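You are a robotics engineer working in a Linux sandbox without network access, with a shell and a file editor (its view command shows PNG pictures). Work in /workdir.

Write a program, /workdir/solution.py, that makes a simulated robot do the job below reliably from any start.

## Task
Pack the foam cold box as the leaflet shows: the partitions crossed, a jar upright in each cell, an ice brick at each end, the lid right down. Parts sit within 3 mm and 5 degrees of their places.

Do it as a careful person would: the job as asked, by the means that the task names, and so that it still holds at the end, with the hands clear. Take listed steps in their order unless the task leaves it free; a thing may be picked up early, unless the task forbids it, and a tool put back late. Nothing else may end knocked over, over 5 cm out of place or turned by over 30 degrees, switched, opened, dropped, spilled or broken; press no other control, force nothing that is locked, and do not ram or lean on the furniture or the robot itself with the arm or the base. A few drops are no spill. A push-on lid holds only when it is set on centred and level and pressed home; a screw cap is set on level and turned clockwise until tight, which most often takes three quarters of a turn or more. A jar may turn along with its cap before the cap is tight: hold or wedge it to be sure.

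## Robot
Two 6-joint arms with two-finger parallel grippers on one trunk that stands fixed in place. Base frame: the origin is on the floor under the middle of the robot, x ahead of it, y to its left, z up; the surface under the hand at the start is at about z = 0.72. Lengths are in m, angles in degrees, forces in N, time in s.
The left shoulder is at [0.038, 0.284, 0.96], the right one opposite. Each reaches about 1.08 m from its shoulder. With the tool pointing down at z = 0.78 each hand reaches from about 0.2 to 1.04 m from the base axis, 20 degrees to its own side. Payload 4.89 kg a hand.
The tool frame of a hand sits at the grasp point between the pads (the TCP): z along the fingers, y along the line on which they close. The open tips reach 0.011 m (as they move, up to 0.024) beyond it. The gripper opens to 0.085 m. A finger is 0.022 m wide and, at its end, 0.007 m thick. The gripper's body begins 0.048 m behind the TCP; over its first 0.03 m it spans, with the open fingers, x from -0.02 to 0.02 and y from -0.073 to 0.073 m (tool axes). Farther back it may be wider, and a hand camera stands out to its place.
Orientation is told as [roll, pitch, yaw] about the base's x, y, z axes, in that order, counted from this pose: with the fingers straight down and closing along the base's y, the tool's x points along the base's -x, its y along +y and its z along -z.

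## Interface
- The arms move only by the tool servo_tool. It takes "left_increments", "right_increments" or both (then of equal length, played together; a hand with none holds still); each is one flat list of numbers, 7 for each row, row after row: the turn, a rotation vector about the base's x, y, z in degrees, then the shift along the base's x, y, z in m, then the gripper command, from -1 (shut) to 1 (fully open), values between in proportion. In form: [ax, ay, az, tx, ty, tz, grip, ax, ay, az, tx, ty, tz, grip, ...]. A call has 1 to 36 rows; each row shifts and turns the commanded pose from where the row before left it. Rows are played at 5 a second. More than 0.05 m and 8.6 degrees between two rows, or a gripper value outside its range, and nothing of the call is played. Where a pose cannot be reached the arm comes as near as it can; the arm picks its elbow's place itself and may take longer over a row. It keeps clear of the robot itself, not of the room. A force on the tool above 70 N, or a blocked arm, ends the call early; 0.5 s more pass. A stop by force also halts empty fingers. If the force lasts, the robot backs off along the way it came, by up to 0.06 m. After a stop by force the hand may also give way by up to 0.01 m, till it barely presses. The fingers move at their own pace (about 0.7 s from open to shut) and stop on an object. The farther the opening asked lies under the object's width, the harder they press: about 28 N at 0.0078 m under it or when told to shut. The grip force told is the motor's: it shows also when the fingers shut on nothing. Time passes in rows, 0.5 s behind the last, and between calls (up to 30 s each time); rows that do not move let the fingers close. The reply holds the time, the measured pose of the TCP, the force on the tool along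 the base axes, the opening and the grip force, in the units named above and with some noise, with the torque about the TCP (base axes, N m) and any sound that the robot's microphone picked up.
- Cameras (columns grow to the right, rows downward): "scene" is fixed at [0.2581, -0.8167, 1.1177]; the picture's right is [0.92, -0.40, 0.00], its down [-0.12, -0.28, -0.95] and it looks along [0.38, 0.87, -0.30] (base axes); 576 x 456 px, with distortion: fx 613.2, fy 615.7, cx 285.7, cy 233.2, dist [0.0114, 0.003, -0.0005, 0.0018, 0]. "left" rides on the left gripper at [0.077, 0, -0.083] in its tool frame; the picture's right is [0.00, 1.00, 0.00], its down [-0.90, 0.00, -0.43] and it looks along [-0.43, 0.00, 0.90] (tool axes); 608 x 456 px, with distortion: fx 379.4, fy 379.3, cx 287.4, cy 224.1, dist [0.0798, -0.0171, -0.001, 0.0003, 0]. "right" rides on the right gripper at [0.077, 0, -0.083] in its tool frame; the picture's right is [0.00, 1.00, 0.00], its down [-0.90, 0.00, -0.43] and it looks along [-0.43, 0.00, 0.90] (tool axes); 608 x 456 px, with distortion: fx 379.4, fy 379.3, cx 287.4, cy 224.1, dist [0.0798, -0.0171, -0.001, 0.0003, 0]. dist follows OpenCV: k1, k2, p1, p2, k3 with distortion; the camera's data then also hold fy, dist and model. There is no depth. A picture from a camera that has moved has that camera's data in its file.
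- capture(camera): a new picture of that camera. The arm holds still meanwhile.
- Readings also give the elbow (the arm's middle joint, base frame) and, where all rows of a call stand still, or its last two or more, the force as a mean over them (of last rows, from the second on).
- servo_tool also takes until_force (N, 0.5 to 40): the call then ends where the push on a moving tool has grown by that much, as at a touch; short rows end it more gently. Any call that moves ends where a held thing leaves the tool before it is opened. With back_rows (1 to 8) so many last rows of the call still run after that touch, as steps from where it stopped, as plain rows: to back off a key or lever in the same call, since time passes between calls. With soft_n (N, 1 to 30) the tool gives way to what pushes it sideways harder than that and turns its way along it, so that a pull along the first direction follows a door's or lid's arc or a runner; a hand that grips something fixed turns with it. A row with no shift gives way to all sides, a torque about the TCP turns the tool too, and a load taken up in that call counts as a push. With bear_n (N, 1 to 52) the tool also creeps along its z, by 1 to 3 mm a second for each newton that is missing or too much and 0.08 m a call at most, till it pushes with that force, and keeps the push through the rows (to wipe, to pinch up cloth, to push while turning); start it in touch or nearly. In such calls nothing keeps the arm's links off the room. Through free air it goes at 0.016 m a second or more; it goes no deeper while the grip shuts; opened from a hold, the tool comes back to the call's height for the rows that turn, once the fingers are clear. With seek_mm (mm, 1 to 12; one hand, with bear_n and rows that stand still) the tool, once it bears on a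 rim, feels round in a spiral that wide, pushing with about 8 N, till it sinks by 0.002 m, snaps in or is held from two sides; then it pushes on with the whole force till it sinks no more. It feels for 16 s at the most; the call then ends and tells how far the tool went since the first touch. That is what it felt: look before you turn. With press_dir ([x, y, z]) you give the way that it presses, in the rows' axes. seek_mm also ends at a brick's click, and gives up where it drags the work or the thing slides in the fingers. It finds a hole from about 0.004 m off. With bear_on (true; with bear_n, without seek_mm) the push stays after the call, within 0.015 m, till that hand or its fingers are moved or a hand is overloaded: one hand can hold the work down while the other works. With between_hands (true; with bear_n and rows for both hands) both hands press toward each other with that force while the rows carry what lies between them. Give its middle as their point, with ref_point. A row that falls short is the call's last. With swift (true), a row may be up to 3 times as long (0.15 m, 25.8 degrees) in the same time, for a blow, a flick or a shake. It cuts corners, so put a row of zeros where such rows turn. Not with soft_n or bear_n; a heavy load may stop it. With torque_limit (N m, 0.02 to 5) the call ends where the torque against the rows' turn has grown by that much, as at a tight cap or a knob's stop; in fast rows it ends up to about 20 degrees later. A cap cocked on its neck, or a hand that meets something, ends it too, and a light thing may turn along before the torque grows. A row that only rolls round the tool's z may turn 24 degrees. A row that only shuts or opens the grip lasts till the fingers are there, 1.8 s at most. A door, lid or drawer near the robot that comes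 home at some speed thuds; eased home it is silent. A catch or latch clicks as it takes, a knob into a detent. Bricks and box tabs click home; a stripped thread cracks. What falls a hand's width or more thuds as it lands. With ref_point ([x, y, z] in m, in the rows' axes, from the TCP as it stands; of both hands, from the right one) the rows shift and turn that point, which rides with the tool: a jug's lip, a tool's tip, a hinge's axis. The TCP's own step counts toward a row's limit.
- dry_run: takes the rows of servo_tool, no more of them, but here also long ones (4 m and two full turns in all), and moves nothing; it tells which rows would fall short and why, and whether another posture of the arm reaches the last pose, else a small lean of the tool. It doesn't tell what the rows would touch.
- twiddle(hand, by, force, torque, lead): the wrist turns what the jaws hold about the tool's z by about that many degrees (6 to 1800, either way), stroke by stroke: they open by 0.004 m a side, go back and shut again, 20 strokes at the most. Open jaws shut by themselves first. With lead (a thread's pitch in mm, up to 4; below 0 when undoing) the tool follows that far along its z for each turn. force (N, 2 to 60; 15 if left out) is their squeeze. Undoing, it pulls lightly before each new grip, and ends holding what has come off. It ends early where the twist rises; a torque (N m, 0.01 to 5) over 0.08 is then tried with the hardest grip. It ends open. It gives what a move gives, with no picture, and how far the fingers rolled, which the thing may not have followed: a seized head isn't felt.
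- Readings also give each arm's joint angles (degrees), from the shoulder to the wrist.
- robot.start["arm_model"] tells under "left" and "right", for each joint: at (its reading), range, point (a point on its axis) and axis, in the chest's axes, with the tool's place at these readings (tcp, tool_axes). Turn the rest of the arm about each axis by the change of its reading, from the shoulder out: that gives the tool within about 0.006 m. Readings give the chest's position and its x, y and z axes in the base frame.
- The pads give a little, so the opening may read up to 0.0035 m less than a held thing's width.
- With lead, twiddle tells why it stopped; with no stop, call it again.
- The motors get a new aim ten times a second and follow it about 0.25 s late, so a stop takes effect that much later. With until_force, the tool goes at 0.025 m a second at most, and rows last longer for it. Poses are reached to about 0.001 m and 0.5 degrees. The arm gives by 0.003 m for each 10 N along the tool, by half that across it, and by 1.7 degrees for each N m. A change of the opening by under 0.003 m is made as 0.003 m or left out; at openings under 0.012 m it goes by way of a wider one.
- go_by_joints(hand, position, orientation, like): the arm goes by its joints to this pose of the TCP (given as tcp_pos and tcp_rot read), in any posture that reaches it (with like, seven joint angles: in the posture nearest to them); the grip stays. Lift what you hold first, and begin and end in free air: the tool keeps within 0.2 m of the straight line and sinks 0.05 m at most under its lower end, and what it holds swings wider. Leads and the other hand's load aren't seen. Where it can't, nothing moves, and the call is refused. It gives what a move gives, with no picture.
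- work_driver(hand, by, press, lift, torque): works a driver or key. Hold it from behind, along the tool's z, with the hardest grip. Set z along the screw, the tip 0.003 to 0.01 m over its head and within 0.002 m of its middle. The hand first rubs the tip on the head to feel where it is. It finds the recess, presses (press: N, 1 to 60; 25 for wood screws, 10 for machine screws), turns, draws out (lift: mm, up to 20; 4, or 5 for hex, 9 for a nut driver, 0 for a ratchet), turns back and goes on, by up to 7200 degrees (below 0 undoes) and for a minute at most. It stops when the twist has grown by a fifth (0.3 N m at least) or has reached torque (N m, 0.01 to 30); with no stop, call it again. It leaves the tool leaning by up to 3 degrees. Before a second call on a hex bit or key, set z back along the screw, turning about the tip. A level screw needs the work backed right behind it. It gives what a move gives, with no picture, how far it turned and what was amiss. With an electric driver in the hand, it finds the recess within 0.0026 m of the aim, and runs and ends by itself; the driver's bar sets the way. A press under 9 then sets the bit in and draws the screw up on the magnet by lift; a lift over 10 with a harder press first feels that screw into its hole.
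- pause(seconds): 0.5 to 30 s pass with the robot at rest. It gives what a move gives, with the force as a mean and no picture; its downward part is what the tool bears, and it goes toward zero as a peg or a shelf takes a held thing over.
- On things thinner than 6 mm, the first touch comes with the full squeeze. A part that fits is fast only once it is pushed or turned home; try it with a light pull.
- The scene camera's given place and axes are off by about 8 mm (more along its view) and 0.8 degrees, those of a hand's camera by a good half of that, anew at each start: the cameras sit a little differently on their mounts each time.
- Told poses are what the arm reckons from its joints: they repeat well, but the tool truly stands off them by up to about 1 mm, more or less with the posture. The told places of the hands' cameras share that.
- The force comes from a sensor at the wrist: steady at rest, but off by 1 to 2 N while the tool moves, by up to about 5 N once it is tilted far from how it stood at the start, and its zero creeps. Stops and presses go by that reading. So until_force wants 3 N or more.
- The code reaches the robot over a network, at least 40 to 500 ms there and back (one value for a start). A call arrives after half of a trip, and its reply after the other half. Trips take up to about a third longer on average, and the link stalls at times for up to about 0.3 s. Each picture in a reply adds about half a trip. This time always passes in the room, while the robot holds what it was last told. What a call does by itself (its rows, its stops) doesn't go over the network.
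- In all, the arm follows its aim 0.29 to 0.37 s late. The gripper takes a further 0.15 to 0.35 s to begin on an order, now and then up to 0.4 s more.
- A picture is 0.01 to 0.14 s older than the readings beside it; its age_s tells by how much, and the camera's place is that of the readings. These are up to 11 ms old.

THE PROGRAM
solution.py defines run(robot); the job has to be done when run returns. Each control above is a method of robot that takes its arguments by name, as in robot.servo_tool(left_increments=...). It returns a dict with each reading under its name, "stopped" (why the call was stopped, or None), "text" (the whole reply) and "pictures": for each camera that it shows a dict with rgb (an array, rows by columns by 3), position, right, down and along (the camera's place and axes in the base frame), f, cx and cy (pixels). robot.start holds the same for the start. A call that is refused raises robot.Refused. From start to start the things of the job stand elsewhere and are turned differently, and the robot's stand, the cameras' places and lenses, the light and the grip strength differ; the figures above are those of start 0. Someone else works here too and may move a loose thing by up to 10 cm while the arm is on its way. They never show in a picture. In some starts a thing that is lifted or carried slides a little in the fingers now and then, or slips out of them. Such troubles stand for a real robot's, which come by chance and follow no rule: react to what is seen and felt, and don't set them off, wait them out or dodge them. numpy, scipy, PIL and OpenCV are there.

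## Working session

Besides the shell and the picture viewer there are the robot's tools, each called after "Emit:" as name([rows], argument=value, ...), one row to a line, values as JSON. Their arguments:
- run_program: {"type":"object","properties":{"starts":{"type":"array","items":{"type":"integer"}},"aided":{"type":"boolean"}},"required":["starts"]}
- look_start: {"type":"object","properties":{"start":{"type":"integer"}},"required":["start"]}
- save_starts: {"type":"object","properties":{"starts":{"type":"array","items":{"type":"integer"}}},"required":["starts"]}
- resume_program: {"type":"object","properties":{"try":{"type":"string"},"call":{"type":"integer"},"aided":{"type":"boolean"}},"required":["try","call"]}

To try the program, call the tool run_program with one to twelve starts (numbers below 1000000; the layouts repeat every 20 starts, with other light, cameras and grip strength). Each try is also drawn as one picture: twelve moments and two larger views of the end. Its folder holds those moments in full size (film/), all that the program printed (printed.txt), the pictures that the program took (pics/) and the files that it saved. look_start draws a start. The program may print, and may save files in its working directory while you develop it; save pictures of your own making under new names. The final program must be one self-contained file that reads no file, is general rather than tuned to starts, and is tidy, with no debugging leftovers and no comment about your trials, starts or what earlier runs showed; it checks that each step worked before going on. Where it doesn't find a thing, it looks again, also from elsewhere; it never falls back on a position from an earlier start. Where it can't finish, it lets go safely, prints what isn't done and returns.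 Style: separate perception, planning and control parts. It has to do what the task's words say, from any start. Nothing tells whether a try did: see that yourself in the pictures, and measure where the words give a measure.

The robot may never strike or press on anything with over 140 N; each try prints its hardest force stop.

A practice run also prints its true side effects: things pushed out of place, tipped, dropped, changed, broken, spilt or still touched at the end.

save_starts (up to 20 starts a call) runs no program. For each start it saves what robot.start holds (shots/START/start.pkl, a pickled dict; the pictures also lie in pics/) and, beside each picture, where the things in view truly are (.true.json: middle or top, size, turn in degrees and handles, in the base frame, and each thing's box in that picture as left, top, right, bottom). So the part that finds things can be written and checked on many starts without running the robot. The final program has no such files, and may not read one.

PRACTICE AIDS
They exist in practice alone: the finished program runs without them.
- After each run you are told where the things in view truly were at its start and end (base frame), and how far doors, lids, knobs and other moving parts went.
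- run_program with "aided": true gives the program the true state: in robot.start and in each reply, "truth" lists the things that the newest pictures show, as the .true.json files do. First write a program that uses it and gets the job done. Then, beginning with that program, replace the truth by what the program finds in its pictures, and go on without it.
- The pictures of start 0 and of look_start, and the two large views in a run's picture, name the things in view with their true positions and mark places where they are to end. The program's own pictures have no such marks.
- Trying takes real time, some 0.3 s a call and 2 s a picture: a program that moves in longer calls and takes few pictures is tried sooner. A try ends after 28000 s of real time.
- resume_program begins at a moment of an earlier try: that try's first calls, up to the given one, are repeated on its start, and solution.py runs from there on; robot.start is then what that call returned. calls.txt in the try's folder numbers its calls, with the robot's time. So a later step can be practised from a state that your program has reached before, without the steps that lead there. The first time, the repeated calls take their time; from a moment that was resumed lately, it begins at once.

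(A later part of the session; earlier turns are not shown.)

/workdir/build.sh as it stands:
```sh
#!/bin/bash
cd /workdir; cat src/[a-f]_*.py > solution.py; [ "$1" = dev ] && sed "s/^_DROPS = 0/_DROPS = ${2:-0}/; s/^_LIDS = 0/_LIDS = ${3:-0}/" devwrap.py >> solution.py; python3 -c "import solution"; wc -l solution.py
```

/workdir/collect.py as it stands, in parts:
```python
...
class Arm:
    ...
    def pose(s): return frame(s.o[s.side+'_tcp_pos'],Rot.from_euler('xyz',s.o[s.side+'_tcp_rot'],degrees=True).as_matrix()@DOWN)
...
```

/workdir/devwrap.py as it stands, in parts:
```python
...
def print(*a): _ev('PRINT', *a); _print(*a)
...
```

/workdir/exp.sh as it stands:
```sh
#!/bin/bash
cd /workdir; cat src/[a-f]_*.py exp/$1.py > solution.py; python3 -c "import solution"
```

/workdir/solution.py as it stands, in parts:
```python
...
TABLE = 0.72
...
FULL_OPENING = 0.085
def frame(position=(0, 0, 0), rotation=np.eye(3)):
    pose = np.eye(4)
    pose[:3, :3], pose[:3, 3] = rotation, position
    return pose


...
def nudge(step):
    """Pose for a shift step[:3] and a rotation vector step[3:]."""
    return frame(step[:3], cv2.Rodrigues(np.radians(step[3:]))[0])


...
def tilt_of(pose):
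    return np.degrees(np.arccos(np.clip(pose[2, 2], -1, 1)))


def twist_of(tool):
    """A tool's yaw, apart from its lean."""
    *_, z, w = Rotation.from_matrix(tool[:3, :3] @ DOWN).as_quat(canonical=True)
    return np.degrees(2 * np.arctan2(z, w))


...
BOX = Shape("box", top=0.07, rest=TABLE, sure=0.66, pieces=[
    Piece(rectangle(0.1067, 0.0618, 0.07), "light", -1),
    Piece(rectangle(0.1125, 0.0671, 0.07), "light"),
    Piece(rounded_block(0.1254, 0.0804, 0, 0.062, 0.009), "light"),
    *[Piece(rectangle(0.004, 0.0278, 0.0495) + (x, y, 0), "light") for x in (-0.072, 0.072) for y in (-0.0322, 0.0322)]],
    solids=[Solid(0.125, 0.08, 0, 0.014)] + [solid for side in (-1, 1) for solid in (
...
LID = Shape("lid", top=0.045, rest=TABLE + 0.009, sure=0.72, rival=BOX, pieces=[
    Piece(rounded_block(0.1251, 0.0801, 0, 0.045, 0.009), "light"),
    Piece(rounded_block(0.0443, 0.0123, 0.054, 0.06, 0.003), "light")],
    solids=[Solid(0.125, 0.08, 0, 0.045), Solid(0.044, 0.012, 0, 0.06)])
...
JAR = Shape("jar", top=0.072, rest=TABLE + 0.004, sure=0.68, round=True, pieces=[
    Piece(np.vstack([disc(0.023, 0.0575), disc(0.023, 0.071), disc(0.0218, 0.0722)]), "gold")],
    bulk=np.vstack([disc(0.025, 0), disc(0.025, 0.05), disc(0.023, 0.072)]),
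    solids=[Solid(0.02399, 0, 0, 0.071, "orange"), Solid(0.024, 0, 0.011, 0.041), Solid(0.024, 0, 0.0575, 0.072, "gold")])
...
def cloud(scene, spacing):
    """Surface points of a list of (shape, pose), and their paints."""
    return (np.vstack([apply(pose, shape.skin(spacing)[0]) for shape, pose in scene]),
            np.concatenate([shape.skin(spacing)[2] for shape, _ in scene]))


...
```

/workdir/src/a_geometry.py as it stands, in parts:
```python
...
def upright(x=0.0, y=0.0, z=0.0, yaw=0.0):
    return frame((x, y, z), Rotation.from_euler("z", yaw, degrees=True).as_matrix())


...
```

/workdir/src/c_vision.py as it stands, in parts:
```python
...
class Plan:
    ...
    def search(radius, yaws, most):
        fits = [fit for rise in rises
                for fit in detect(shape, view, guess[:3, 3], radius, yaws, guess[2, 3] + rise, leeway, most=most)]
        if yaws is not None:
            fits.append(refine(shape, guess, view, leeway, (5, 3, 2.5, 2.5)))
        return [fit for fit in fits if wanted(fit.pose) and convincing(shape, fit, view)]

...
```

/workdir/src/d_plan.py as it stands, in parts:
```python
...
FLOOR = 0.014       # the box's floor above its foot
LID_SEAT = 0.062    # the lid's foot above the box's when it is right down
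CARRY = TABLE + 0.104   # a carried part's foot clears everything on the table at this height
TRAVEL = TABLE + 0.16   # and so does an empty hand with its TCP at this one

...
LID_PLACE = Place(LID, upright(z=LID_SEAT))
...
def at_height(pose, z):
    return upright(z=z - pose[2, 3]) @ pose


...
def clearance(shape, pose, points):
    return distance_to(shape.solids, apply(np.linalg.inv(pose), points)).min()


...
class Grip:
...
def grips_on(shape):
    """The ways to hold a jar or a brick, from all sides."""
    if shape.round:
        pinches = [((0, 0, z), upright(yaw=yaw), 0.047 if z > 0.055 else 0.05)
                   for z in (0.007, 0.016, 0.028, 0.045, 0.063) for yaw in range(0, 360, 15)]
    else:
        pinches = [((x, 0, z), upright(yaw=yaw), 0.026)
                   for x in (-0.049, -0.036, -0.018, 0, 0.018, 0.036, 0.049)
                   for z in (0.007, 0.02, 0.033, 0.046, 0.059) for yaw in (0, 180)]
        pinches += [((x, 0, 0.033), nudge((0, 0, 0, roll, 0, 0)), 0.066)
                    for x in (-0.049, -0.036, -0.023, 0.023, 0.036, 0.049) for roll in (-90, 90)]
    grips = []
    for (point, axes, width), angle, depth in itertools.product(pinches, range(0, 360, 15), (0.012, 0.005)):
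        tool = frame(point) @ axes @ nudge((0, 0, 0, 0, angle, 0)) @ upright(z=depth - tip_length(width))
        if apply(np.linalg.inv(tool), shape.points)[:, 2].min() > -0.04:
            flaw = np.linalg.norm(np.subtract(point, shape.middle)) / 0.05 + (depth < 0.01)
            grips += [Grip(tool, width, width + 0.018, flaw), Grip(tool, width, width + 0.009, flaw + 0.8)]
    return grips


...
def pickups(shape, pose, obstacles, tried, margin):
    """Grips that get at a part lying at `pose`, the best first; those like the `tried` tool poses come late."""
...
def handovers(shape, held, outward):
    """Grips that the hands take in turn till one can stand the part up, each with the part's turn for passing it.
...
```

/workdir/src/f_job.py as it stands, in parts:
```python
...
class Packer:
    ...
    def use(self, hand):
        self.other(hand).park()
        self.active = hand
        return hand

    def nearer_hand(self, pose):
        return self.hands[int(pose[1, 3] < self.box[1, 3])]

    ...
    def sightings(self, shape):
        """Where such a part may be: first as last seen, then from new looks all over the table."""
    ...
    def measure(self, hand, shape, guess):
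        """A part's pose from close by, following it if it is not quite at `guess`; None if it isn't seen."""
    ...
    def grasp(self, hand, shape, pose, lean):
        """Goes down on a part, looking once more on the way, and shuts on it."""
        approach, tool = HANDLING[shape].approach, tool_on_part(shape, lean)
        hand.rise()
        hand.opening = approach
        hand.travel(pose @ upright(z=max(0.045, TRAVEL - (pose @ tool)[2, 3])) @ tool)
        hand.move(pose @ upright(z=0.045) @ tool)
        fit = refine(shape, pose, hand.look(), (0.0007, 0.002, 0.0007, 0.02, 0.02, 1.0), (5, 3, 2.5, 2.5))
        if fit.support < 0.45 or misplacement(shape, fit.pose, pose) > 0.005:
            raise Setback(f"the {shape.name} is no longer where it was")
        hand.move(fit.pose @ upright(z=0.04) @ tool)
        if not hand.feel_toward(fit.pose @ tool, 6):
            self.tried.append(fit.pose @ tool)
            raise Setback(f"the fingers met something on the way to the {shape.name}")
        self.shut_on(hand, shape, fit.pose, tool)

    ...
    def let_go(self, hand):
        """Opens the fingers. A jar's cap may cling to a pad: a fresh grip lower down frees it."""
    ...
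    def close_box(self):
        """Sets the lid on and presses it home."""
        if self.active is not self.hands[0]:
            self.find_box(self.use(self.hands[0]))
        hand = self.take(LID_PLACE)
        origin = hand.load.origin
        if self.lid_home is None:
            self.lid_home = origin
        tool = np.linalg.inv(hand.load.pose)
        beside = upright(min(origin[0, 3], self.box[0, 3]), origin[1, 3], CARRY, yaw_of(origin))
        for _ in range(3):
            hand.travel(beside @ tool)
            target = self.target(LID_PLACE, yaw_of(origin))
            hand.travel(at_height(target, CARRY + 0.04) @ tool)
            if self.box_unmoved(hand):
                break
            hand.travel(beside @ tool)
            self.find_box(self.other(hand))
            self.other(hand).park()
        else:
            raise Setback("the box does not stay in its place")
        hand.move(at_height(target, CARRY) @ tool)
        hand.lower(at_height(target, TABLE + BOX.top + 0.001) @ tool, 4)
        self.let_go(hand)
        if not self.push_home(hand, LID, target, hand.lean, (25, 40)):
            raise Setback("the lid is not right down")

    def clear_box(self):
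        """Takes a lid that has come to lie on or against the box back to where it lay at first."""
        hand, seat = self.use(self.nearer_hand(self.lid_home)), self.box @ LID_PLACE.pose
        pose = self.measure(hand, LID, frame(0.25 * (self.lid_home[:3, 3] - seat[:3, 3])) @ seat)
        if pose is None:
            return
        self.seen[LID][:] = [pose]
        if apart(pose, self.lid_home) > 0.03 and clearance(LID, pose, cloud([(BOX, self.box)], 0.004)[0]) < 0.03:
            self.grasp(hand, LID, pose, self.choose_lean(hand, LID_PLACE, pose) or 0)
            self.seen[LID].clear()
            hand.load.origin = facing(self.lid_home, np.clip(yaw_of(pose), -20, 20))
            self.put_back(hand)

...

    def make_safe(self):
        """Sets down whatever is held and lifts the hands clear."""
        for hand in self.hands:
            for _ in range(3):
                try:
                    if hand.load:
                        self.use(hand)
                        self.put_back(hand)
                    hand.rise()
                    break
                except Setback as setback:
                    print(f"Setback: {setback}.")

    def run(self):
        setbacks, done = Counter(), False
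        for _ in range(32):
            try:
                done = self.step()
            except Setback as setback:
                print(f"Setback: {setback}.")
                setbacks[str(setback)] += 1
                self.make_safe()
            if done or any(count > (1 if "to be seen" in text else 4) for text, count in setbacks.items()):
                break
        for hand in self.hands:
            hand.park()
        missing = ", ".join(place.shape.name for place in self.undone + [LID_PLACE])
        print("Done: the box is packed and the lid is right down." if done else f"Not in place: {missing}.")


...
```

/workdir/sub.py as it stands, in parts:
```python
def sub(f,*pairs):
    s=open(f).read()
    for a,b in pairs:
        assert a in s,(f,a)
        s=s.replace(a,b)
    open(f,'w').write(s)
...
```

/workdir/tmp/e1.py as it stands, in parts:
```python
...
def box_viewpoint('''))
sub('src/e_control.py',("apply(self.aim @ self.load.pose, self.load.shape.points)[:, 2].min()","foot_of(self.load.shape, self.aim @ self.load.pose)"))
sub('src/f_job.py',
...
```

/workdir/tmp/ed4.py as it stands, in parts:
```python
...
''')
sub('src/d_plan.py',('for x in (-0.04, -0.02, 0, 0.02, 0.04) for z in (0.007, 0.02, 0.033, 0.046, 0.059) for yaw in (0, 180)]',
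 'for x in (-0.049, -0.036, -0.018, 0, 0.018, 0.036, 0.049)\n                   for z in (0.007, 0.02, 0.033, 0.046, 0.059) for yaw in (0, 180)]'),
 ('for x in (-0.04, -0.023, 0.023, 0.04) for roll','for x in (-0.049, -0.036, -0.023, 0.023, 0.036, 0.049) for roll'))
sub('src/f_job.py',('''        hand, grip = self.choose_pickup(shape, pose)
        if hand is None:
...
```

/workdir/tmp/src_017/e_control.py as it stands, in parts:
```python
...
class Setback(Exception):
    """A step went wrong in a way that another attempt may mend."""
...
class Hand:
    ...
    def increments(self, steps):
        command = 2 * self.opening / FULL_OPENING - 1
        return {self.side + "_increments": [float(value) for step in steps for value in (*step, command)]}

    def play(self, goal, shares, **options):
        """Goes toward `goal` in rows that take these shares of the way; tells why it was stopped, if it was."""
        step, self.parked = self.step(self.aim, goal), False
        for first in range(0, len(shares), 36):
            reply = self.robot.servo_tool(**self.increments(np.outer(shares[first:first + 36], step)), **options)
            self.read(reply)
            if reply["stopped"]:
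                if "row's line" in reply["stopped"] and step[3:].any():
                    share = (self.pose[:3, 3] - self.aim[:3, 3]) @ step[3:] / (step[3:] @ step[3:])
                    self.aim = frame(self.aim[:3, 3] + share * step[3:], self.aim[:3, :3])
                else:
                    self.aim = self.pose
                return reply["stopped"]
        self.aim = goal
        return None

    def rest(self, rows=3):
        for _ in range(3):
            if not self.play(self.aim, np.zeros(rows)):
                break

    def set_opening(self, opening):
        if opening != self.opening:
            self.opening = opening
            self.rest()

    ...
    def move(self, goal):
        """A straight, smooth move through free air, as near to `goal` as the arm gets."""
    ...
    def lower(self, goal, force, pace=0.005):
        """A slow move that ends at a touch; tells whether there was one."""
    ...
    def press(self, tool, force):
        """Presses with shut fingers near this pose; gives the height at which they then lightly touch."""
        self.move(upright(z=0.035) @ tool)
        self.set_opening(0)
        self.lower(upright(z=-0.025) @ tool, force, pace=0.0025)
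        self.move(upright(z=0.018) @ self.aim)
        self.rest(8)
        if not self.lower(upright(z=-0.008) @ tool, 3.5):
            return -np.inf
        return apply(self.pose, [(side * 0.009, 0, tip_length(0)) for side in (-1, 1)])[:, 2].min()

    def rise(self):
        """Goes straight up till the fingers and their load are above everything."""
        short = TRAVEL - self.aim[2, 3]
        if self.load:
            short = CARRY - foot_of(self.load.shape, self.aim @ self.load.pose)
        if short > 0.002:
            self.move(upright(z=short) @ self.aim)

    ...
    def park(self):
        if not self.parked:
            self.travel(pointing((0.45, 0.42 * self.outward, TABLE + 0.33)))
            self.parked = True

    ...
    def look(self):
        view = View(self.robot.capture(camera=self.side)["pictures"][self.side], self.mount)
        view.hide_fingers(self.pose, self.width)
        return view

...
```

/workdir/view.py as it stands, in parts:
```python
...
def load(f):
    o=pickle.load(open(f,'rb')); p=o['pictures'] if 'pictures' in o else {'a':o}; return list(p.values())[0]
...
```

View /workdir/runs/021_start48/film.png

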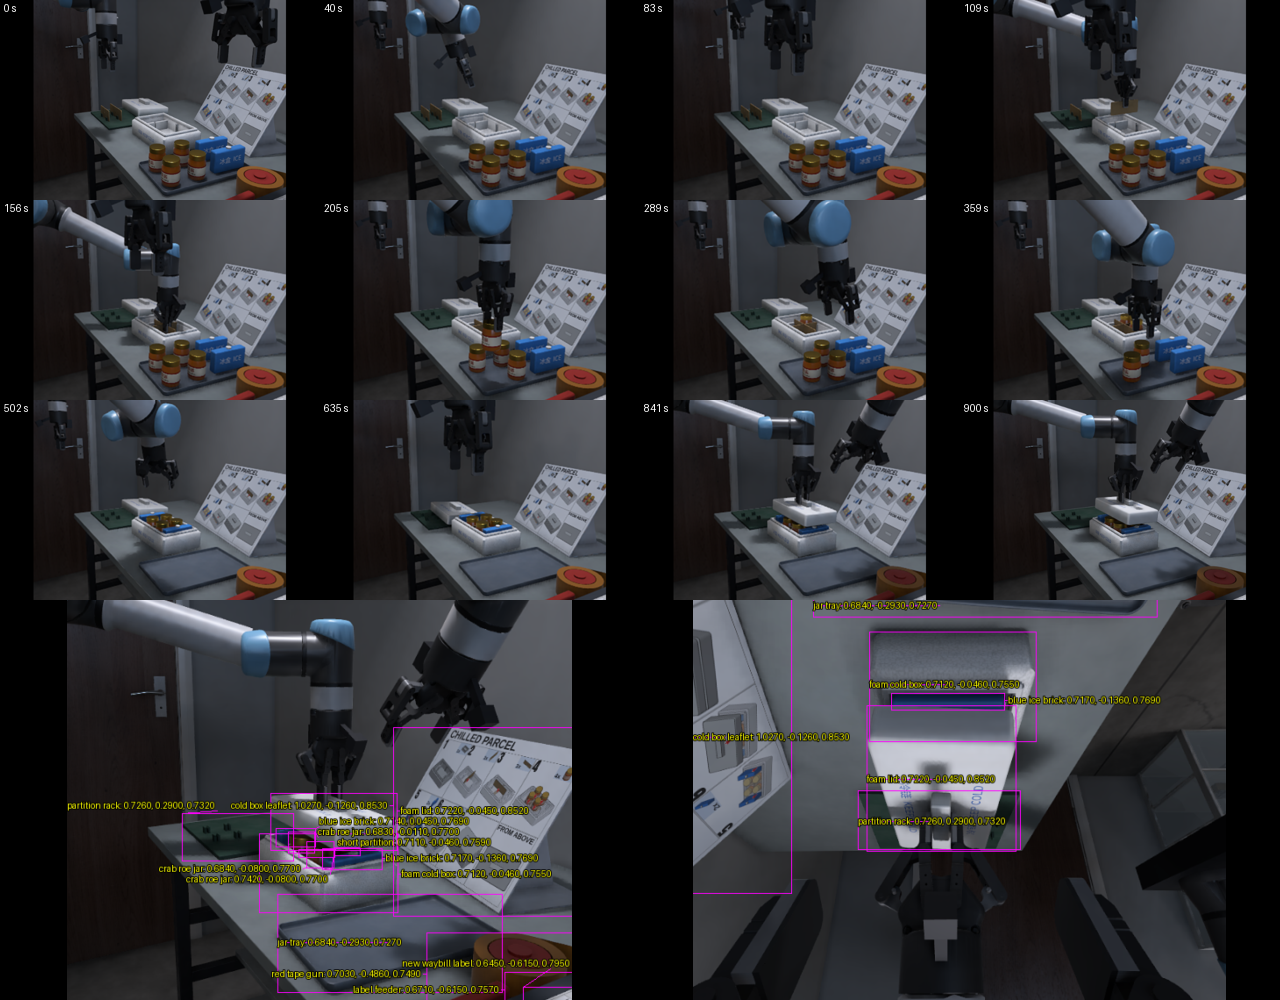

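```bash
cd /workdir && cat > exp/e7.py <<'E'
def run(robot):
    L=Hand(robot,'left'); L.opening=0.02; last={}
    real=robot.servo_tool
    class W:
        Refused=robot.Refused
        def servo_tool(s,**k):
            o=real(**k); last['o']=o; return o
        def capture(s,**k): return robot.capture(**k)
    L.robot=W(); known={}
    def lid():
        for t in last['o']['truth']: known[t['name']]=t
        t=known['foam lid']; b=known['foam cold box']['centre']
        return '%s t%d box %.3f w%.1f/%.1f F%s z%.4f'%(((np.array(t['centre'])-b)*1000).round()-(0,0,57),t['tilt'],b[0],L.width*1000,L.grip_force,last['o']['left_ft_force'],L.pose[2,3])
    top=L.aim.copy(); L.rest(); L.look(); known['foam cold box']=dict(centre=[0.7222,-0.0455,0.755]); print('start',lid())
    for dx,cage in ((0,0.025),(0,0.025),(0.002,0.025),(-0.003,0.025),(0.002,0.027)):
        dx2=dx+known['foam cold box']['centre'][0]-0.7222
        base=upright(dx2,0,0.8599-top[2,3])@top
        L.move(upright(dx2)@top); L.lower(base,4); print('dx',dx,'cage',cage,'\n  low ',lid())
        L.set_opening(cage); print('  open',lid())
        L.lower(upright(z=-0.022)@base,8,pace=0.0025); print('  push',lid())
        L.rest(3); print('  rest',lid())
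        L.move(upright(z=0.006)@L.aim); print('  back',lid())
        L.set_opening(0.04); print('  wide',lid())
        c=known['foam lid']['centre']
        L.move(upright(c[0]-base[0,3],0,c[2]-0.821+0.001)@base); L.set_opening(0.02); L.rest(3)
        L.move(upright(z=0.033)@L.aim); L.move(top); print('  up  ',lid())
    print('\n'*3000)
E
./exp.sh e7
```

```text
(no output)
```

Emit:
resume_program(try="020_start48", call=400, aided=true)

```text
start 48: the program ran to its end; ended at 891 s after 66 calls; force stops 0; side effects: none; picture: runs/022_start48/film.png
truly, at the start (base frame, m): foam cold box middle [0.723, -0.045, 0.755], turned -89.0 degrees; short partition middle [0.604, 0.292, 0.754], turned -91.0 degrees; long partition middle [0.656, 0.291, 0.754], turned -91.0 degrees; crab roe jar middle [0.662, -0.249, 0.76], turned -94.0 degrees; crab roe jar middle [0.656, -0.333, 0.76], turned -94.0 degrees; crab roe jar middle [0.58, -0.243, 0.76], turned -94.0 degrees; crab roe jar middle [0.575, -0.327, 0.76], turned -94.0 degrees; blue ice brick middle [0.772, -0.258, 0.759], turned -94.0 degrees; blue ice brick middle [0.766, -0.338, 0.759], turned -94.0 degrees; foam lid middle [0.824, 0.327, 0.758], turned 86.0 degrees; new waybill label middle [0.645, -0.615, 0.795], turned -90.0 degrees; red tape gun middle [0.703, -0.486, 0.749], turned 2.0 degrees; label feeder middle [0.671, -0.615, 0.757], turned -90.0 degrees; partition rack middle [0.724, 0.291, 0.732], turned -91.0 degrees; jar tray middle [0.684, -0.292, 0.727], turned -94.0 degrees
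truly, at the end (base frame, m): foam cold box middle [0.686, -0.044, 0.755], turned -89.0 degrees; foam lid middle [0.688, -0.044, 0.815], turned 91.0 degrees; jar tray middle [0.684, -0.293, 0.727], turned -94.0 degrees; cold box leaflet middle [1.027, -0.126, 0.853], turned -102.0 degrees; red tape gun middle [0.703, -0.486, 0.749], turned 2.0 degrees; partition rack middle [0.726, 0.29, 0.732], turned -91.0 degrees; new waybill label middle [0.645, -0.615, 0.795], turned -90.0 degrees; label feeder middle [0.671, -0.615, 0.757], turned -90.0 degrees
```

```bash
cd /workdir && grep -v '^$' runs/022_start48/printed.txt
```

```text
start [ 1.  1. 41.] t1 box 0.722 w20.8/3.8 F[0.3, -0.4, 0.0] z0.8926
dx 0 cage 0.025 
  low  [1. 1. 9.] t1 box 0.722 w20.8/4.0 F[-0.1, -0.9, 0.2] z0.8602
  open [1. 1. 7.] t0 box 0.722 w25.2/1.1 F[0.0, -0.9, 0.1] z0.8600
  push [1. 0. 0.] t0 box 0.722 w26.0/4.0 F[1.0, -1.6, -1.3] z0.8487
  rest [1. 0. 0.] t0 box 0.722 w26.0/3.9 F[0.7, -1.6, -2.5] z0.8487
  back [1. 0. 7.] t0 box 0.722 w25.6/2.4 F[0.2, -0.7, -0.2] z0.8558
  wide [1. 0. 3.] t2 box 0.722 w40.4/0.0 F[0.4, -0.7, 0.1] z0.8556
  up   [10.  1. 40.] t3 box 0.711 w20.8/4.5 F[0.3, -1.2, 0.1] z0.8923
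dx 0 cage 0.025 
  low  [ 1.  2. 12.] t1 box 0.711 w21.2/6.4 F[-0.4, -1.4, 0.2] z0.8634
  open [0. 1. 7.] t0 box 0.711 w25.2/1.5 F[0.1, -0.9, 0.2] z0.8634
  push [0. 1. 0.] t0 box 0.711 w26.0/3.3 F[2.3, -1.8, 0.0] z0.8481
  rest [0. 1. 0.] t0 box 0.711 w26.0/4.3 F[1.8, -1.1, -0.3] z0.8483
  back [1. 0. 8.] t0 box 0.711 w25.2/1.9 F[0.3, -0.7, -0.1] z0.8570
  wide [2. 0. 3.] t2 box 0.711 w40.4/0.1 F[0.3, -0.7, 0.2] z0.8570
  up   [21.  1. 40.] t2 box 0.701 w20.8/5.0 F[0.2, -0.8, 0.1] z0.8917
dx 0.002 cage 0.025 
  low  [4. 1. 9.] t1 box 0.701 w20.8/4.9 F[0.7, -1.0, 1.1] z0.8605
  open [3. 1. 7.] t1 box 0.701 w24.8/0.9 F[0.5, -0.8, 0.7] z0.8604
  push [2. 1. 4.] t2 box 0.701 w26.0/4.1 F[0.3, -1.1, 0.0] z0.8560
  rest [2. 1. 6.] t2 box 0.701 w25.2/2.3 F[1.0, -0.9, 0.2] z0.8581
  back [ 2.  0. 10.] t1 box 0.701 w24.8/0.9 F[0.6, -0.7, -0.1] z0.8621
  wide [1. 0. 3.] t2 box 0.701 w40.0/0.0 F[0.6, -0.9, 0.5] z0.8621
  up   [31.  0. 41.] t2 box 0.690 w20.8/4.2 F[0.0, -0.6, 0.0] z0.8921
dx -0.003 cage 0.025 
  low  [-1.  0. 12.] t4 box 0.690 w21.6/7.0 F[0.8, -0.9, 0.3] z0.8631
  open [-2.  0.  6.] t2 box 0.690 w25.2/0.3 F[0.6, -0.9, -0.1] z0.8630
  push [-1.  0.  1.] t1 box 0.690 w26.0/3.0 F[4.1, -3.3, 0.0] z0.8490
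  rest [-1.  0.  1.] t1 box 0.689 w26.0/1.9 F[3.8, -2.6, -0.2] z0.8492
  back [-2.  1.  2.] t1 box 0.689 w26.0/3.1 F[0.1, -0.7, -3.9] z0.8537
  wide [-2.  1.  2.] t1 box 0.689 w40.0/0.0 F[0.2, -0.9, 0.4] z0.8539
  up   [34. -1. 39.] t1 box 0.687 w20.8/5.4 F[-0.1, -1.2, -0.3] z0.8926
dx 0.002 cage 0.027 
  low  [ 1. -1.  8.] t0 box 0.687 w20.8/5.3 F[0.6, -0.8, 0.4] z0.8613
  open [ 1. -1.  3.] t2 box 0.687 w27.6/0.1 F[0.6, -1.1, 0.5] z0.8613
  push [ 1. -1.  1.] t1 box 0.687 w27.6/0.8 F[-1.4, -1.5, -0.2] z0.8497
  rest [ 1. -1.  1.] t1 box 0.687 w27.6/1.0 F[-1.2, -1.1, -0.8] z0.8500
  back [ 1. -1.  1.] t1 box 0.687 w27.6/0.2 F[0.3, -0.9, 0.0] z0.8565
  wide [ 1. -1.  1.] t1 box 0.687 w40.4/0.1 F[0.4, -0.9, -0.2] z0.8565
  up   [2. 0. 3.] t2 box 0.686 w20.4/0.1 F[-0.2, -1.1, -0.2] z0.8923
```

```bash
cd /workdir && for f in e1 e2 e3 e4 e5; do echo "== $f"; head -30 exp/$f.py | cut -c1-200; done; python3 - <<'E'
import pickle,glob,collections,re
C=collections.Counter()
for r in sorted(glob.glob('runs/0[12]*')):
    try: m=pickle.load(open(r+'/meta.pkl','rb'))
    except Exception: continue
    for l in m['log']:
        for k,v in l['o'].items():
            if 'sound' in k or 'heard' in k: C[(l['tag'][-40:],str(v)[:60])]+=1
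        for line in l['o']['text'].split('\n'):
            if re.search('sound|click|heard|thud',line): C[(l['tag'][-40:],re.sub('[0-9.]+','#',line[:80]))]+=1
for k,v in C.most_common(40): print(v,k)
E
```

```text
== e1
def run(robot):
    L,R=Hand(robot,'left'),Hand(robot,'right')
    R.opening=0
    jar=lambda o:[(t['centre'],t.get('tilt')) for t in o['truth'] if 'jar' in t['name'] and t['centre'][0]<0.79 and -0.05<t['centre'][1]<0.04]
    tgt=np.array([0.7565,0.0093,0.795])
    L.travel(viewpoint(tgt,0.22,-20,62))
    def snap(n):
        o=robot.capture(camera='left'); R.read(o) if 'right_tcp_pos' in o else 0
        print(n,R.pose[:3,3],R.width,jar(o))
    snap('held')
    R.set_opening(0.058); snap('open')
    R.move(upright(z=0.005)@R.aim); snap('up5')
    R.move(upright(z=0.01)@R.aim); snap('up15')
    print('\n'*3000)
== e2
def run(robot):
    R=Hand(robot,'right'); R.opening=0.058
    last={}
    real=robot.servo_tool
    class W:
        Refused=robot.Refused
        def servo_tool(s,**k):
            o=real(**k); last['o']=o; return o
    R.robot=W()
    def jar(): 
        return [(t['centre'],t.get('tilt')) for t in last['o']['truth'] if 'jar' in t['name'] and t['centre'][0]<0.79 and -0.05<t['centre'][1]<0.04][0]
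    rng=np.random.default_rng(1)
    R.rest(1)
    home=np.array([0.7572,0.009])
    for h in (0.081,0.080,0.079,0.078,0.077,0.076,0.075):
        out=[]
        for k in range(6):
            c=jar()[0]; yaw=11.5+rng.uniform(-8,8)
            p=np.array(c[:2])+rng.uniform(-.001,.001,2)
            R.move(pointing((*p,0.734+h),yaw))
            R.set_opening(0); f=last['o']['right_mean force'][2]; w=R.width; z=R.pose[2,3]
            R.move(pointing((*home,0.737+h),yaw))
            R.lower(pointing((*home,0.729+h),yaw),5)
            c0=jar()[0]
            R.set_opening(0.058); c1=jar()
            d=np.linalg.norm(np.subtract(c1[0],c0))
            out.append('%.4f F%.1f w%.1f d%.0f'%(z-0.734,f,w*1000,d*1000))
            if d>0.003:
                print('STUCK',h,k,c0,c1,last['o']['right_mean force'])
                R.set_opening(0.066); print('  wide',jar(),last['o']['right_mean force'])
== e3
import pickle
def run(robot):
    R=Hand(robot,'right'); R.opening=0.056
    last={}; out=[]
    real=robot.servo_tool
    class W:
        Refused=robot.Refused
        def servo_tool(s,**k):
            o=real(**k); last['o']=o; return o
        def capture(s,**k):
            o=robot.capture(**k); out.append(dict(pic=o['pictures']['right'],truth=o['truth'],tcp=R.pose,w=R.width,name=last['n'])); return o
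    R.robot=W()
    def jar(): 
        return [(t['centre'],t.get('tilt')) for t in last['o']['truth'] if 'jar' in t['name'] and t['centre'][0]<0.79 and -0.05<t['centre'][1]<0.04][0]
    F=lambda:last['o'].get('right_mean force',last['o']['right_ft_force'])
    def snap(n): last['n']=n; R.look()
    def settle(goal):
        R.move(goal)
        for _ in range(2):
            e=goal[:3,3]-R.pose[:3,3]
            if abs(e[2])>0.00015: R.move(frame(e)@R.aim)
    rng=np.random.default_rng(2)
    R.rest(1)
    home=np.array([0.7572,0.009]); n=0
    for k in range(24):
        h=0.0774+rng.uniform(-.0003,.0003); yaw=11.5+rng.uniform(-3,3)
        settle(pointing((*(home+rng.uniform(-.001,.001,2)),0.734+h),yaw))
        R.set_opening(0); f=F()[2]; z=R.pose[2,3]
        R.move(pointing((*home,0.737+h),yaw))
        R.lower(pointing((*home,0.729+h),yaw),5)
== e4
def run(robot):
    R=Hand(robot,'right'); R.opening=0.046
    def show(n):
        o=robot.pause(seconds=0.5); R.read(o)
        print(n,R.pose[:3,3],R.width,[(t['centre'],t['tilt']) for t in o['truth'] if 'brick' in t['name'] and t['centre'][1]<-0.2])
    R.move(upright(z=-0.03)@R.aim); R.set_opening(0); show('shut')
    R.move(upright(z=0.1)@R.aim); show('up')
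    R.move(upright(y=0.15)@R.aim); show('side')
    print('\n'*3000)
== e5
def run(robot):
    L=Hand(robot,'left'); L.opening=0.04; R=Hand(robot,'right'); last={}
    real=robot.servo_tool
    class W:
        Refused=robot.Refused
        def servo_tool(s,**k):
            o=real(**k); last['o']=o; return o
        def capture(s,**k): return robot.capture(**k)
    L.robot=W()
    lid=lambda:[(t['centre'],t['size'],t['tilt']) for t in last['o']['truth'] if t['name']=='foam lid']
    base=L.aim.copy(); print(base[:3,3])
    R.travel(viewpoint(np.array([0.757,0.308,0.8]),0.3,90,60))
    for w in (23,23,22,22,21,21,20,19,17,0):
        L.opening=w/1000; line='%d:'%w
        for k in range(6):
            st=L.play(L.aim,np.zeros(2)); line+=' %.1f/%.1f%s'%(L.width*1000,L.grip_force,'!' if st else '')
        for k in range(2):
            st=L.play(upright(z=0.04)@base,np.r_[np.ones(2)/2,0]); line+=' up %.1f/%.1f%s'%(L.width*1000,L.grip_force,'!' if st else '')
        print(line,lid())
        R.look()
        L.lower(base,4); L.set_opening(0.04); L.move(base); print('    ',lid())
    print('\n'*3000)
29 ('insert/move/play', 'thud')
29 ('insert/move/play', 'heard: thud')
8 ('close_box/move/play', 'thud')
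8 ('close_box/move/play', 'heard: thud')
5 ('ve/put_back/let_go/set_opening/rest/play', 'thud')
5 ('ve/put_back/let_go/set_opening/rest/play', 'heard: thud')
4 ('take/rise/move/play', 'thud')
4 ('take/rise/move/play', 'heard: thud')
1 ('ve/put_back/let_go/set_opening/rest/play', 'thud, thud')
1 ('ve/put_back/let_go/set_opening/rest/play', 'heard: thud, thud')
1 ('ake/rise/move/check_load/holds/rest/play', 'thud')
1 ('ake/rise/move/check_load/holds/rest/play', 'heard: thud')
1 ('clear_box/put_back/rise/move/play', 'thud')
1 ('clear_box/put_back/rise/move/play', 'heard: thud')
1 ('clear_box/put_back/move/play', 'thud')
1 ('clear_box/put_back/move/play', 'heard: thud')
```

```bash
cd /workdir && cat > exp/e7.py <<'E'
def run(robot):
    L=Hand(robot,'left'); L.opening=0.02; last={}
    real=robot.servo_tool
    class W:
        Refused=robot.Refused
        def servo_tool(s,**k):
            o=real(**k); last['o']=o; return o
        def capture(s,**k): return robot.capture(**k)
    L.robot=W(); known={}
    def lid():
        for t in last['o']['truth']: known[t['name']]=t
        t=known['foam lid']; b=known['foam cold box']['centre']; o=last['o']
        return '%s t%d box %s w%.1f/%.1f F%s z%.4f %s'%(((np.array(t['centre'])-b)*1000).round()-(0,0,57),t['tilt'],b,L.width*1000,L.grip_force,o.get('left_mean force',o['left_ft_force']),L.pose[2,3],o.get('heard',''))
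    top=L.aim.copy(); L.rest(); L.look(); known['foam cold box']=dict(centre=[0.7222,-0.0455,0.755]); print('start',lid())
    base=at_height(top,0.8599)
    L.lower(base,4); L.set_opening(0.025); print('  open',lid())
    for force in (0,12,25,40):
        print('force',force)
        L.lower(upright(z=-0.022)@base,8,pace=0.0025); print('  push',lid())
        L.set_opening(0.04); print('  wide',lid())
        if force:
            L.move(at_height(base,0.88)); L.set_opening(0)
            L.lower(at_height(base,0.84),force,pace=0.0025); print('  press',lid())
            L.rest(3); print('  rest',lid())
            L.move(at_height(base,0.885)); L.set_opening(0.04); print('  free',lid())
        L.move(at_height(base,0.851)); L.set_opening(0.023); L.rest(3); print('  grip',lid())
        for k in range(3):
            L.play(upright(z=0.003)@L.aim,np.array([1,0,0,0])); print('  pull',lid())
        L.set_opening(0.026)
    print('\n'*3000)
E
./exp.sh e7
```

```text
(no output)
```

Emit:
resume_program(try="020_start48", call=400, aided=true)

```text
start 48: the program ran to its end; ended at 886 s after 58 calls; force stops 0; side effects: cold lid is still touched; picture: runs/023_start48/film.png
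truly, at the start (base frame, m): foam cold box middle [0.723, -0.045, 0.755], turned -89.0 degrees; short partition middle [0.604, 0.292, 0.754], turned -91.0 degrees; long partition middle [0.656, 0.291, 0.754], turned -91.0 degrees; crab roe jar middle [0.662, -0.249, 0.76], turned -94.0 degrees; crab roe jar middle [0.656, -0.333, 0.76], turned -94.0 degrees; crab roe jar middle [0.58, -0.243, 0.76], turned -94.0 degrees; crab roe jar middle [0.575, -0.327, 0.76], turned -94.0 degrees; blue ice brick middle [0.772, -0.258, 0.759], turned -94.0 degrees; blue ice brick middle [0.766, -0.338, 0.759], turned -94.0 degrees; foam lid middle [0.824, 0.327, 0.758], turned 86.0 degrees; new waybill label middle [0.645, -0.615, 0.795], turned -90.0 degrees; red tape gun middle [0.703, -0.486, 0.749], turned 2.0 degrees; label feeder middle [0.671, -0.615, 0.757], turned -90.0 degrees; partition rack middle [0.724, 0.291, 0.732], turned -91.0 degrees; jar tray middle [0.684, -0.292, 0.727], turned -94.0 degrees
truly, at the end (base frame, m): foam cold box middle [0.723, -0.045, 0.755], turned -89.0 degrees; foam lid middle [0.723, -0.046, 0.814], turned 91.0 degrees; jar tray middle [0.684, -0.293, 0.727], turned -94.0 degrees; cold box leaflet middle [1.027, -0.126, 0.853], turned -102.0 degrees; red tape gun middle [0.703, -0.486, 0.749], turned 2.0 degrees; partition rack middle [0.726, 0.29, 0.732], turned -91.0 degrees; new waybill label middle [0.645, -0.615, 0.795], turned -90.0 degrees; label feeder middle [0.671, -0.615, 0.757], turned -90.0 degrees
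```

```bash
cd /workdir && grep -v '^$' runs/023_start48/printed.txt
```

```text
start [ 1.  1. 41.] t1 box [0.722, -0.045, 0.755] w20.8/3.8 F[0.21, -0.7, 0.22] z0.8926 
  open [1. 1. 7.] t0 box [0.722, -0.045, 0.755] w25.2/1.0 F[0.27, -1.03, 0.57] z0.8601 
force 0
  push [1. 0. 0.] t0 box [0.722, -0.045, 0.755] w26.0/4.0 F[-0.3, -1.3, -0.3] z0.8485 
  wide [1. 0. 0.] t0 box [0.722, -0.045, 0.755] w39.6/0.0 F[0.17, -0.98, 0.16] z0.8495 
  grip [1. 0. 0.] t0 box [0.722, -0.045, 0.755] w26.0/9.9 F[0.62, -1.13, 0.53] z0.8519 
  pull [0. 0. 1.] t0 box [0.723, -0.045, 0.755] w25.6/9.4 F[-0.27, -1.31, -5.86] z0.8526 
  pull [0. 0. 7.] t0 box [0.723, -0.045, 0.755] w25.2/8.6 F[0.05, -0.96, -1.97] z0.8582 
  pull [ 0.  0. 10.] t0 box [0.723, -0.045, 0.755] w23.6/2.5 F[0.32, -1.01, 0.03] z0.8609 
force 12
  push [0. 0. 0.] t0 box [0.723, -0.045, 0.755] w26.4/0.0 F[0.6, -1.3, 0.6] z0.8482 
  wide [0. 0. 0.] t0 box [0.723, -0.045, 0.755] w40.4/0.1 F[0.49, -1.09, 0.74] z0.8484 
  press [ 0.  0. -1.] t0 box [0.723, -0.045, 0.755] w0.0/27.8 F[0.5, -1.1, 2.1] z0.8644 
  rest [ 0.  0. -1.] t0 box [0.723, -0.045, 0.755] w0.0/27.5 F[0.68, -1.3, 2.55] z0.8653 
  free [0. 0. 0.] t0 box [0.723, -0.045, 0.755] w40.0/0.1 F[0.34, -1.0, 0.44] z0.8846 
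  grip [0. 0. 0.] t0 box [0.723, -0.045, 0.755] w26.0/9.5 F[1.57, -0.97, 1.63] z0.8514 
  pull [0. 0. 0.] t0 box [0.723, -0.045, 0.755] w25.6/8.4 F[0.59, -1.07, -3.64] z0.8515 
  pull [0. 0. 3.] t0 box [0.723, -0.045, 0.755] w25.6/8.3 F[-0.16, -1.0, -7.64] z0.8543 
  pull [0. 0. 8.] t0 box [0.723, -0.045, 0.755] w24.0/4.0 F[0.46, -1.05, -0.77] z0.8600 
force 25
  push [0. 0. 0.] t0 box [0.723, -0.045, 0.755] w26.0/0.0 F[0.3, -0.9, 0.9] z0.8482 
  wide [0. 0. 0.] t0 box [0.723, -0.045, 0.755] w40.4/0.0 F[0.37, -0.73, 0.82] z0.8483 
  press [ 1. -1. -5.] t0 box [0.723, -0.045, 0.755] w0.0/28.5 F[0.4, -0.9, 3.4] z0.8568 
  rest [ 0. -1. -2.] t0 box [0.723, -0.045, 0.755] w0.0/28.1 F[-0.49, -0.38, 5.93] z0.8613 
  free [ 0. -1.  0.] t0 box [0.723, -0.045, 0.755] w40.0/0.0 F[0.4, -0.78, -0.01] z0.8849 
  grip [ 0. -1.  0.] t0 box [0.723, -0.045, 0.755] w26.0/9.5 F[1.29, -0.81, 1.27] z0.8509 
  pull [ 0. -1.  0.] t0 box [0.723, -0.045, 0.755] w25.6/8.8 F[0.88, -0.95, -5.73] z0.8513 
  pull [ 0. -1.  3.] t0 box [0.723, -0.045, 0.755] w25.6/8.6 F[-0.27, -0.4, -7.95] z0.8543 
  pull [ 0. -1.  8.] t0 box [0.723, -0.045, 0.755] w24.0/3.4 F[0.07, -0.61, -0.47] z0.8595 
force 40
  push [ 0. -1.  1.] t0 box [0.723, -0.045, 0.755] w26.8/0.0 F[0.3, -0.7, 0.8] z0.8500 
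  wide [ 0. -1.  1.] t0 box [0.723, -0.045, 0.755] w39.6/0.0 F[0.3, -0.82, 0.6] z0.8501 
  press [ 1. -1. -5.] t0 box [0.723, -0.045, 0.755] w0.0/27.8 F[-4.8, 2.3, 28.8] z0.8547 
  rest [ 1. -1. -5.] t0 box [0.723, -0.045, 0.755] w0.0/28.0 F[-4.45, 1.93, 28.78] z0.8542 
  free [ 1. -1.  0.] t0 box [0.723, -0.045, 0.755] w40.0/0.1 F[0.41, -1.01, -0.1] z0.8844 
  grip [ 0. -1.  0.] t0 box [0.723, -0.045, 0.755] w26.0/9.5 F[1.77, -0.56, 1.34] z0.8506 
  pull [ 0. -1.  0.] t0 box [0.723, -0.045, 0.755] w25.6/8.5 F[1.04, -0.9, -5.82] z0.8509 
  pull [ 0. -1.  7.] t0 box [0.723, -0.045, 0.755] w25.2/7.7 F[-0.2, -0.58, -3.48] z0.8571 
  pull [ 0. -1.  9.] t0 box [0.723, -0.045, 0.755] w23.6/2.8 F[0.19, -0.99, -0.32] z0.8593 
```

```bash
cd /workdir && cp -r src tmp/src_020 && cat > tmp/ed.py <<'E'
from sub import *
sub('src/f_job.py',
("""        hand.lower(at_height(target, TABLE + BOX.top + 0.001) @ tool, 4)
        self.let_go(hand)
""","""        hand.lower(at_height(target, TABLE + BOX.top + 0.001) @ tool, 4)
        hand.set_opening(LID_GUIDE)
        hand.lower(upright(z=-0.012) @ target @ tool, 8, pace=0.0025)
        self.let_go(hand)
"""),
("""        hand, seat = self.use(self.nearer_hand(self.lid_home)), self.box @ LID_PLACE.pose
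        pose = self.measure(hand, LID, frame(0.25 * (self.lid_home[:3, 3] - seat[:3, 3])) @ seat)
        if pose is None:
            return
        self.seen[LID][:] = [pose]
""","""        hand = self.nearer_hand(self.lid_home)
        poses = (self.measure(self.use(hand), LID, guess) for guess in self.sightings(LID))
        pose = next((pose for pose in poses if pose is not None), None)
        if pose is None:
            return
        self.seen[LID][:] = [pose]
"""),
("""        for _ in range(32):""","""        for _ in range(40):"""),
("""(1 if "to be seen" in text else 4)""","""(1 if "to be seen" in text else 6)"""))
sub('src/e_control.py',
("""        self.move(upright(z=0.035) @ tool)
        self.set_opening(0)
        self.lower(upright(z=-0.025) @ tool, force, pace=0.0025)
        self.move(upright(z=0.018) @ self.aim)
""","""        self.move(upright(z=0.035) @ tool)
        self.set_opening(0)
        self.lower(upright(z=-0.035) @ tool, force, pace=0.0025)
        self.move(upright(z=0.025) @ tool)
"""))
sub('src/d_plan.py',
("""LID_SEAT = 0.062    # the lid's foot above the box's when it is right down
""","""LID_SEAT = 0.062    # the lid's foot above the box's when it is right down
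LID_GUIDE = 0.025   # an opening that lets the lid take its true shape and still keeps it centred
"""),
("""                   for z in (0.007, 0.016, 0.028, 0.045, 0.063) for yaw in range(0, 360, 15)]
""","""                   for z in (0.007, 0.016, 0.028, 0.045, 0.063) for yaw in range(0, 360, 15)]
        pinches += [(shape.middle, nudge((0, 0, 0, roll, 0, 0)), shape.top) for roll in (-90, 90)]
"""),
("""            flaw = np.linalg.norm(np.subtract(point, shape.middle)) / 0.05 + (depth < 0.01)
            grips += [Grip(tool, width, width + 0.018, flaw), Grip(tool, width, width + 0.009, flaw + 0.8)]
""","""            flaw = np.linalg.norm(np.subtract(point, shape.middle)) / 0.05 + (depth < 0.01) + 3 * (width > 0.07)
            grips += [Grip(tool, width, min(width + gap, FULL_OPENING), flaw + tightness)
                      for gap, tightness in ((0.018, 0), (0.009, 0.8))]
"""))
E
PYTHONPATH=. python3 tmp/ed.py && ./build.sh && cat > t31.py <<'E'
from solution import *
import time
box=upright(0.7,0.111,TABLE,-93)
pose=upright(0.65,-0.037,0.745,87)@nudge((0,0,0,90,0,0))@frame(-JAR.middle)
for flip in (0,180):
    p=pose if not flip else upright(0.65,-0.037,0.745,-93)@nudge((0,0,0,90,0,0))@frame(-JAR.middle)
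    ob=cloud([(BOX,box)],.004)[0]
    print(p[:3,2].round(2),clearance(JAR,p,ob))
    t=time.time(); G=list(itertools.islice(pickups(JAR,p,ob,[],.001),80)); print(len(G),time.time()-t)
    for g in G[:6]:
        h=handovers(JAR,g,-1)
        print('lean %.0f twist %.0f sl %.0f w %.3f/%.3f'%(180-tilt_of(p@g.tool),twist_of(p@g.tool),g.slant,g.width,g.opening),h and [(round(x.slant),x.width) for x,_ in h],time.time()-t)
E
python3 t31.py
```

```text
1778 solution.py
[ 1.   -0.05  0.  ] 0.0014925443677505576
24 1.5909202098846436
lean 0 twist 87 sl 90 w 0.072/0.085 None 2.0016119480133057
lean 0 twist -93 sl 90 w 0.072/0.085 [(0, 0.047)] 2.63258957862854
lean 15 twist 87 sl 90 w 0.072/0.085 None 2.7818429470062256
lean 15 twist -93 sl 90 w 0.072/0.085 [(0, 0.047)] 3.2631819248199463
lean 0 twist 87 sl 90 w 0.072/0.081 None 3.3463640213012695
lean 0 twist -93 sl 90 w 0.072/0.081 [(0, 0.047)] 3.6376523971557617
[-1.    0.05  0.  ] 0.0014925443677505541
24 1.1506192684173584
lean 0 twist 87 sl 90 w 0.072/0.085 [(0, 0.047)] 1.1507542133331299
lean 0 twist -93 sl 90 w 0.072/0.085 None 1.150820016860962
lean 15 twist 87 sl 90 w 0.072/0.085 [(0, 0.047)] 1.388371467590332
lean 15 twist -93 sl 90 w 0.072/0.085 None 1.4458112716674805
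lean 0 twist 87 sl 90 w 0.072/0.081 [(0, 0.047)] 1.4459078311920166
lean 0 twist -93 sl 90 w 0.072/0.081 None 1.4459741115570068
```

```bash
cd /workdir && cat > tmp/ed.py <<'E'
from sub import *
sub('src/f_job.py',
('''    def make_safe(self):
        """Sets down whatever is held and lifts the hands clear."""
''','''    def make_safe(self, withdraw):
        """Sets down whatever is held and withdraws the hands."""
'''),
("""                    hand.rise()
                    break
""","""                    withdraw(hand)
                    break
"""),
("""                self.make_safe()
""","""                self.make_safe(Hand.rise)
"""),
("""        for hand in self.hands:
            hand.park()
        missing""","""        self.make_safe(Hand.park)
        missing"""))
sub('src/e_control.py',
("""            reply = self.robot.servo_tool(**self.increments(np.outer(shares[first:first + 36], step)), **options)
""","""            try:
                reply = self.robot.servo_tool(**self.increments(np.outer(shares[first:first + 36], step)), **options)
            except self.robot.Refused as refusal:
                raise Setback(f"the {self.side} arm refused a move") from refusal
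"""))
E
PYTHONPATH=. python3 tmp/ed.py && ./build.sh dev 2 3
```

```text
1884 solution.py
```

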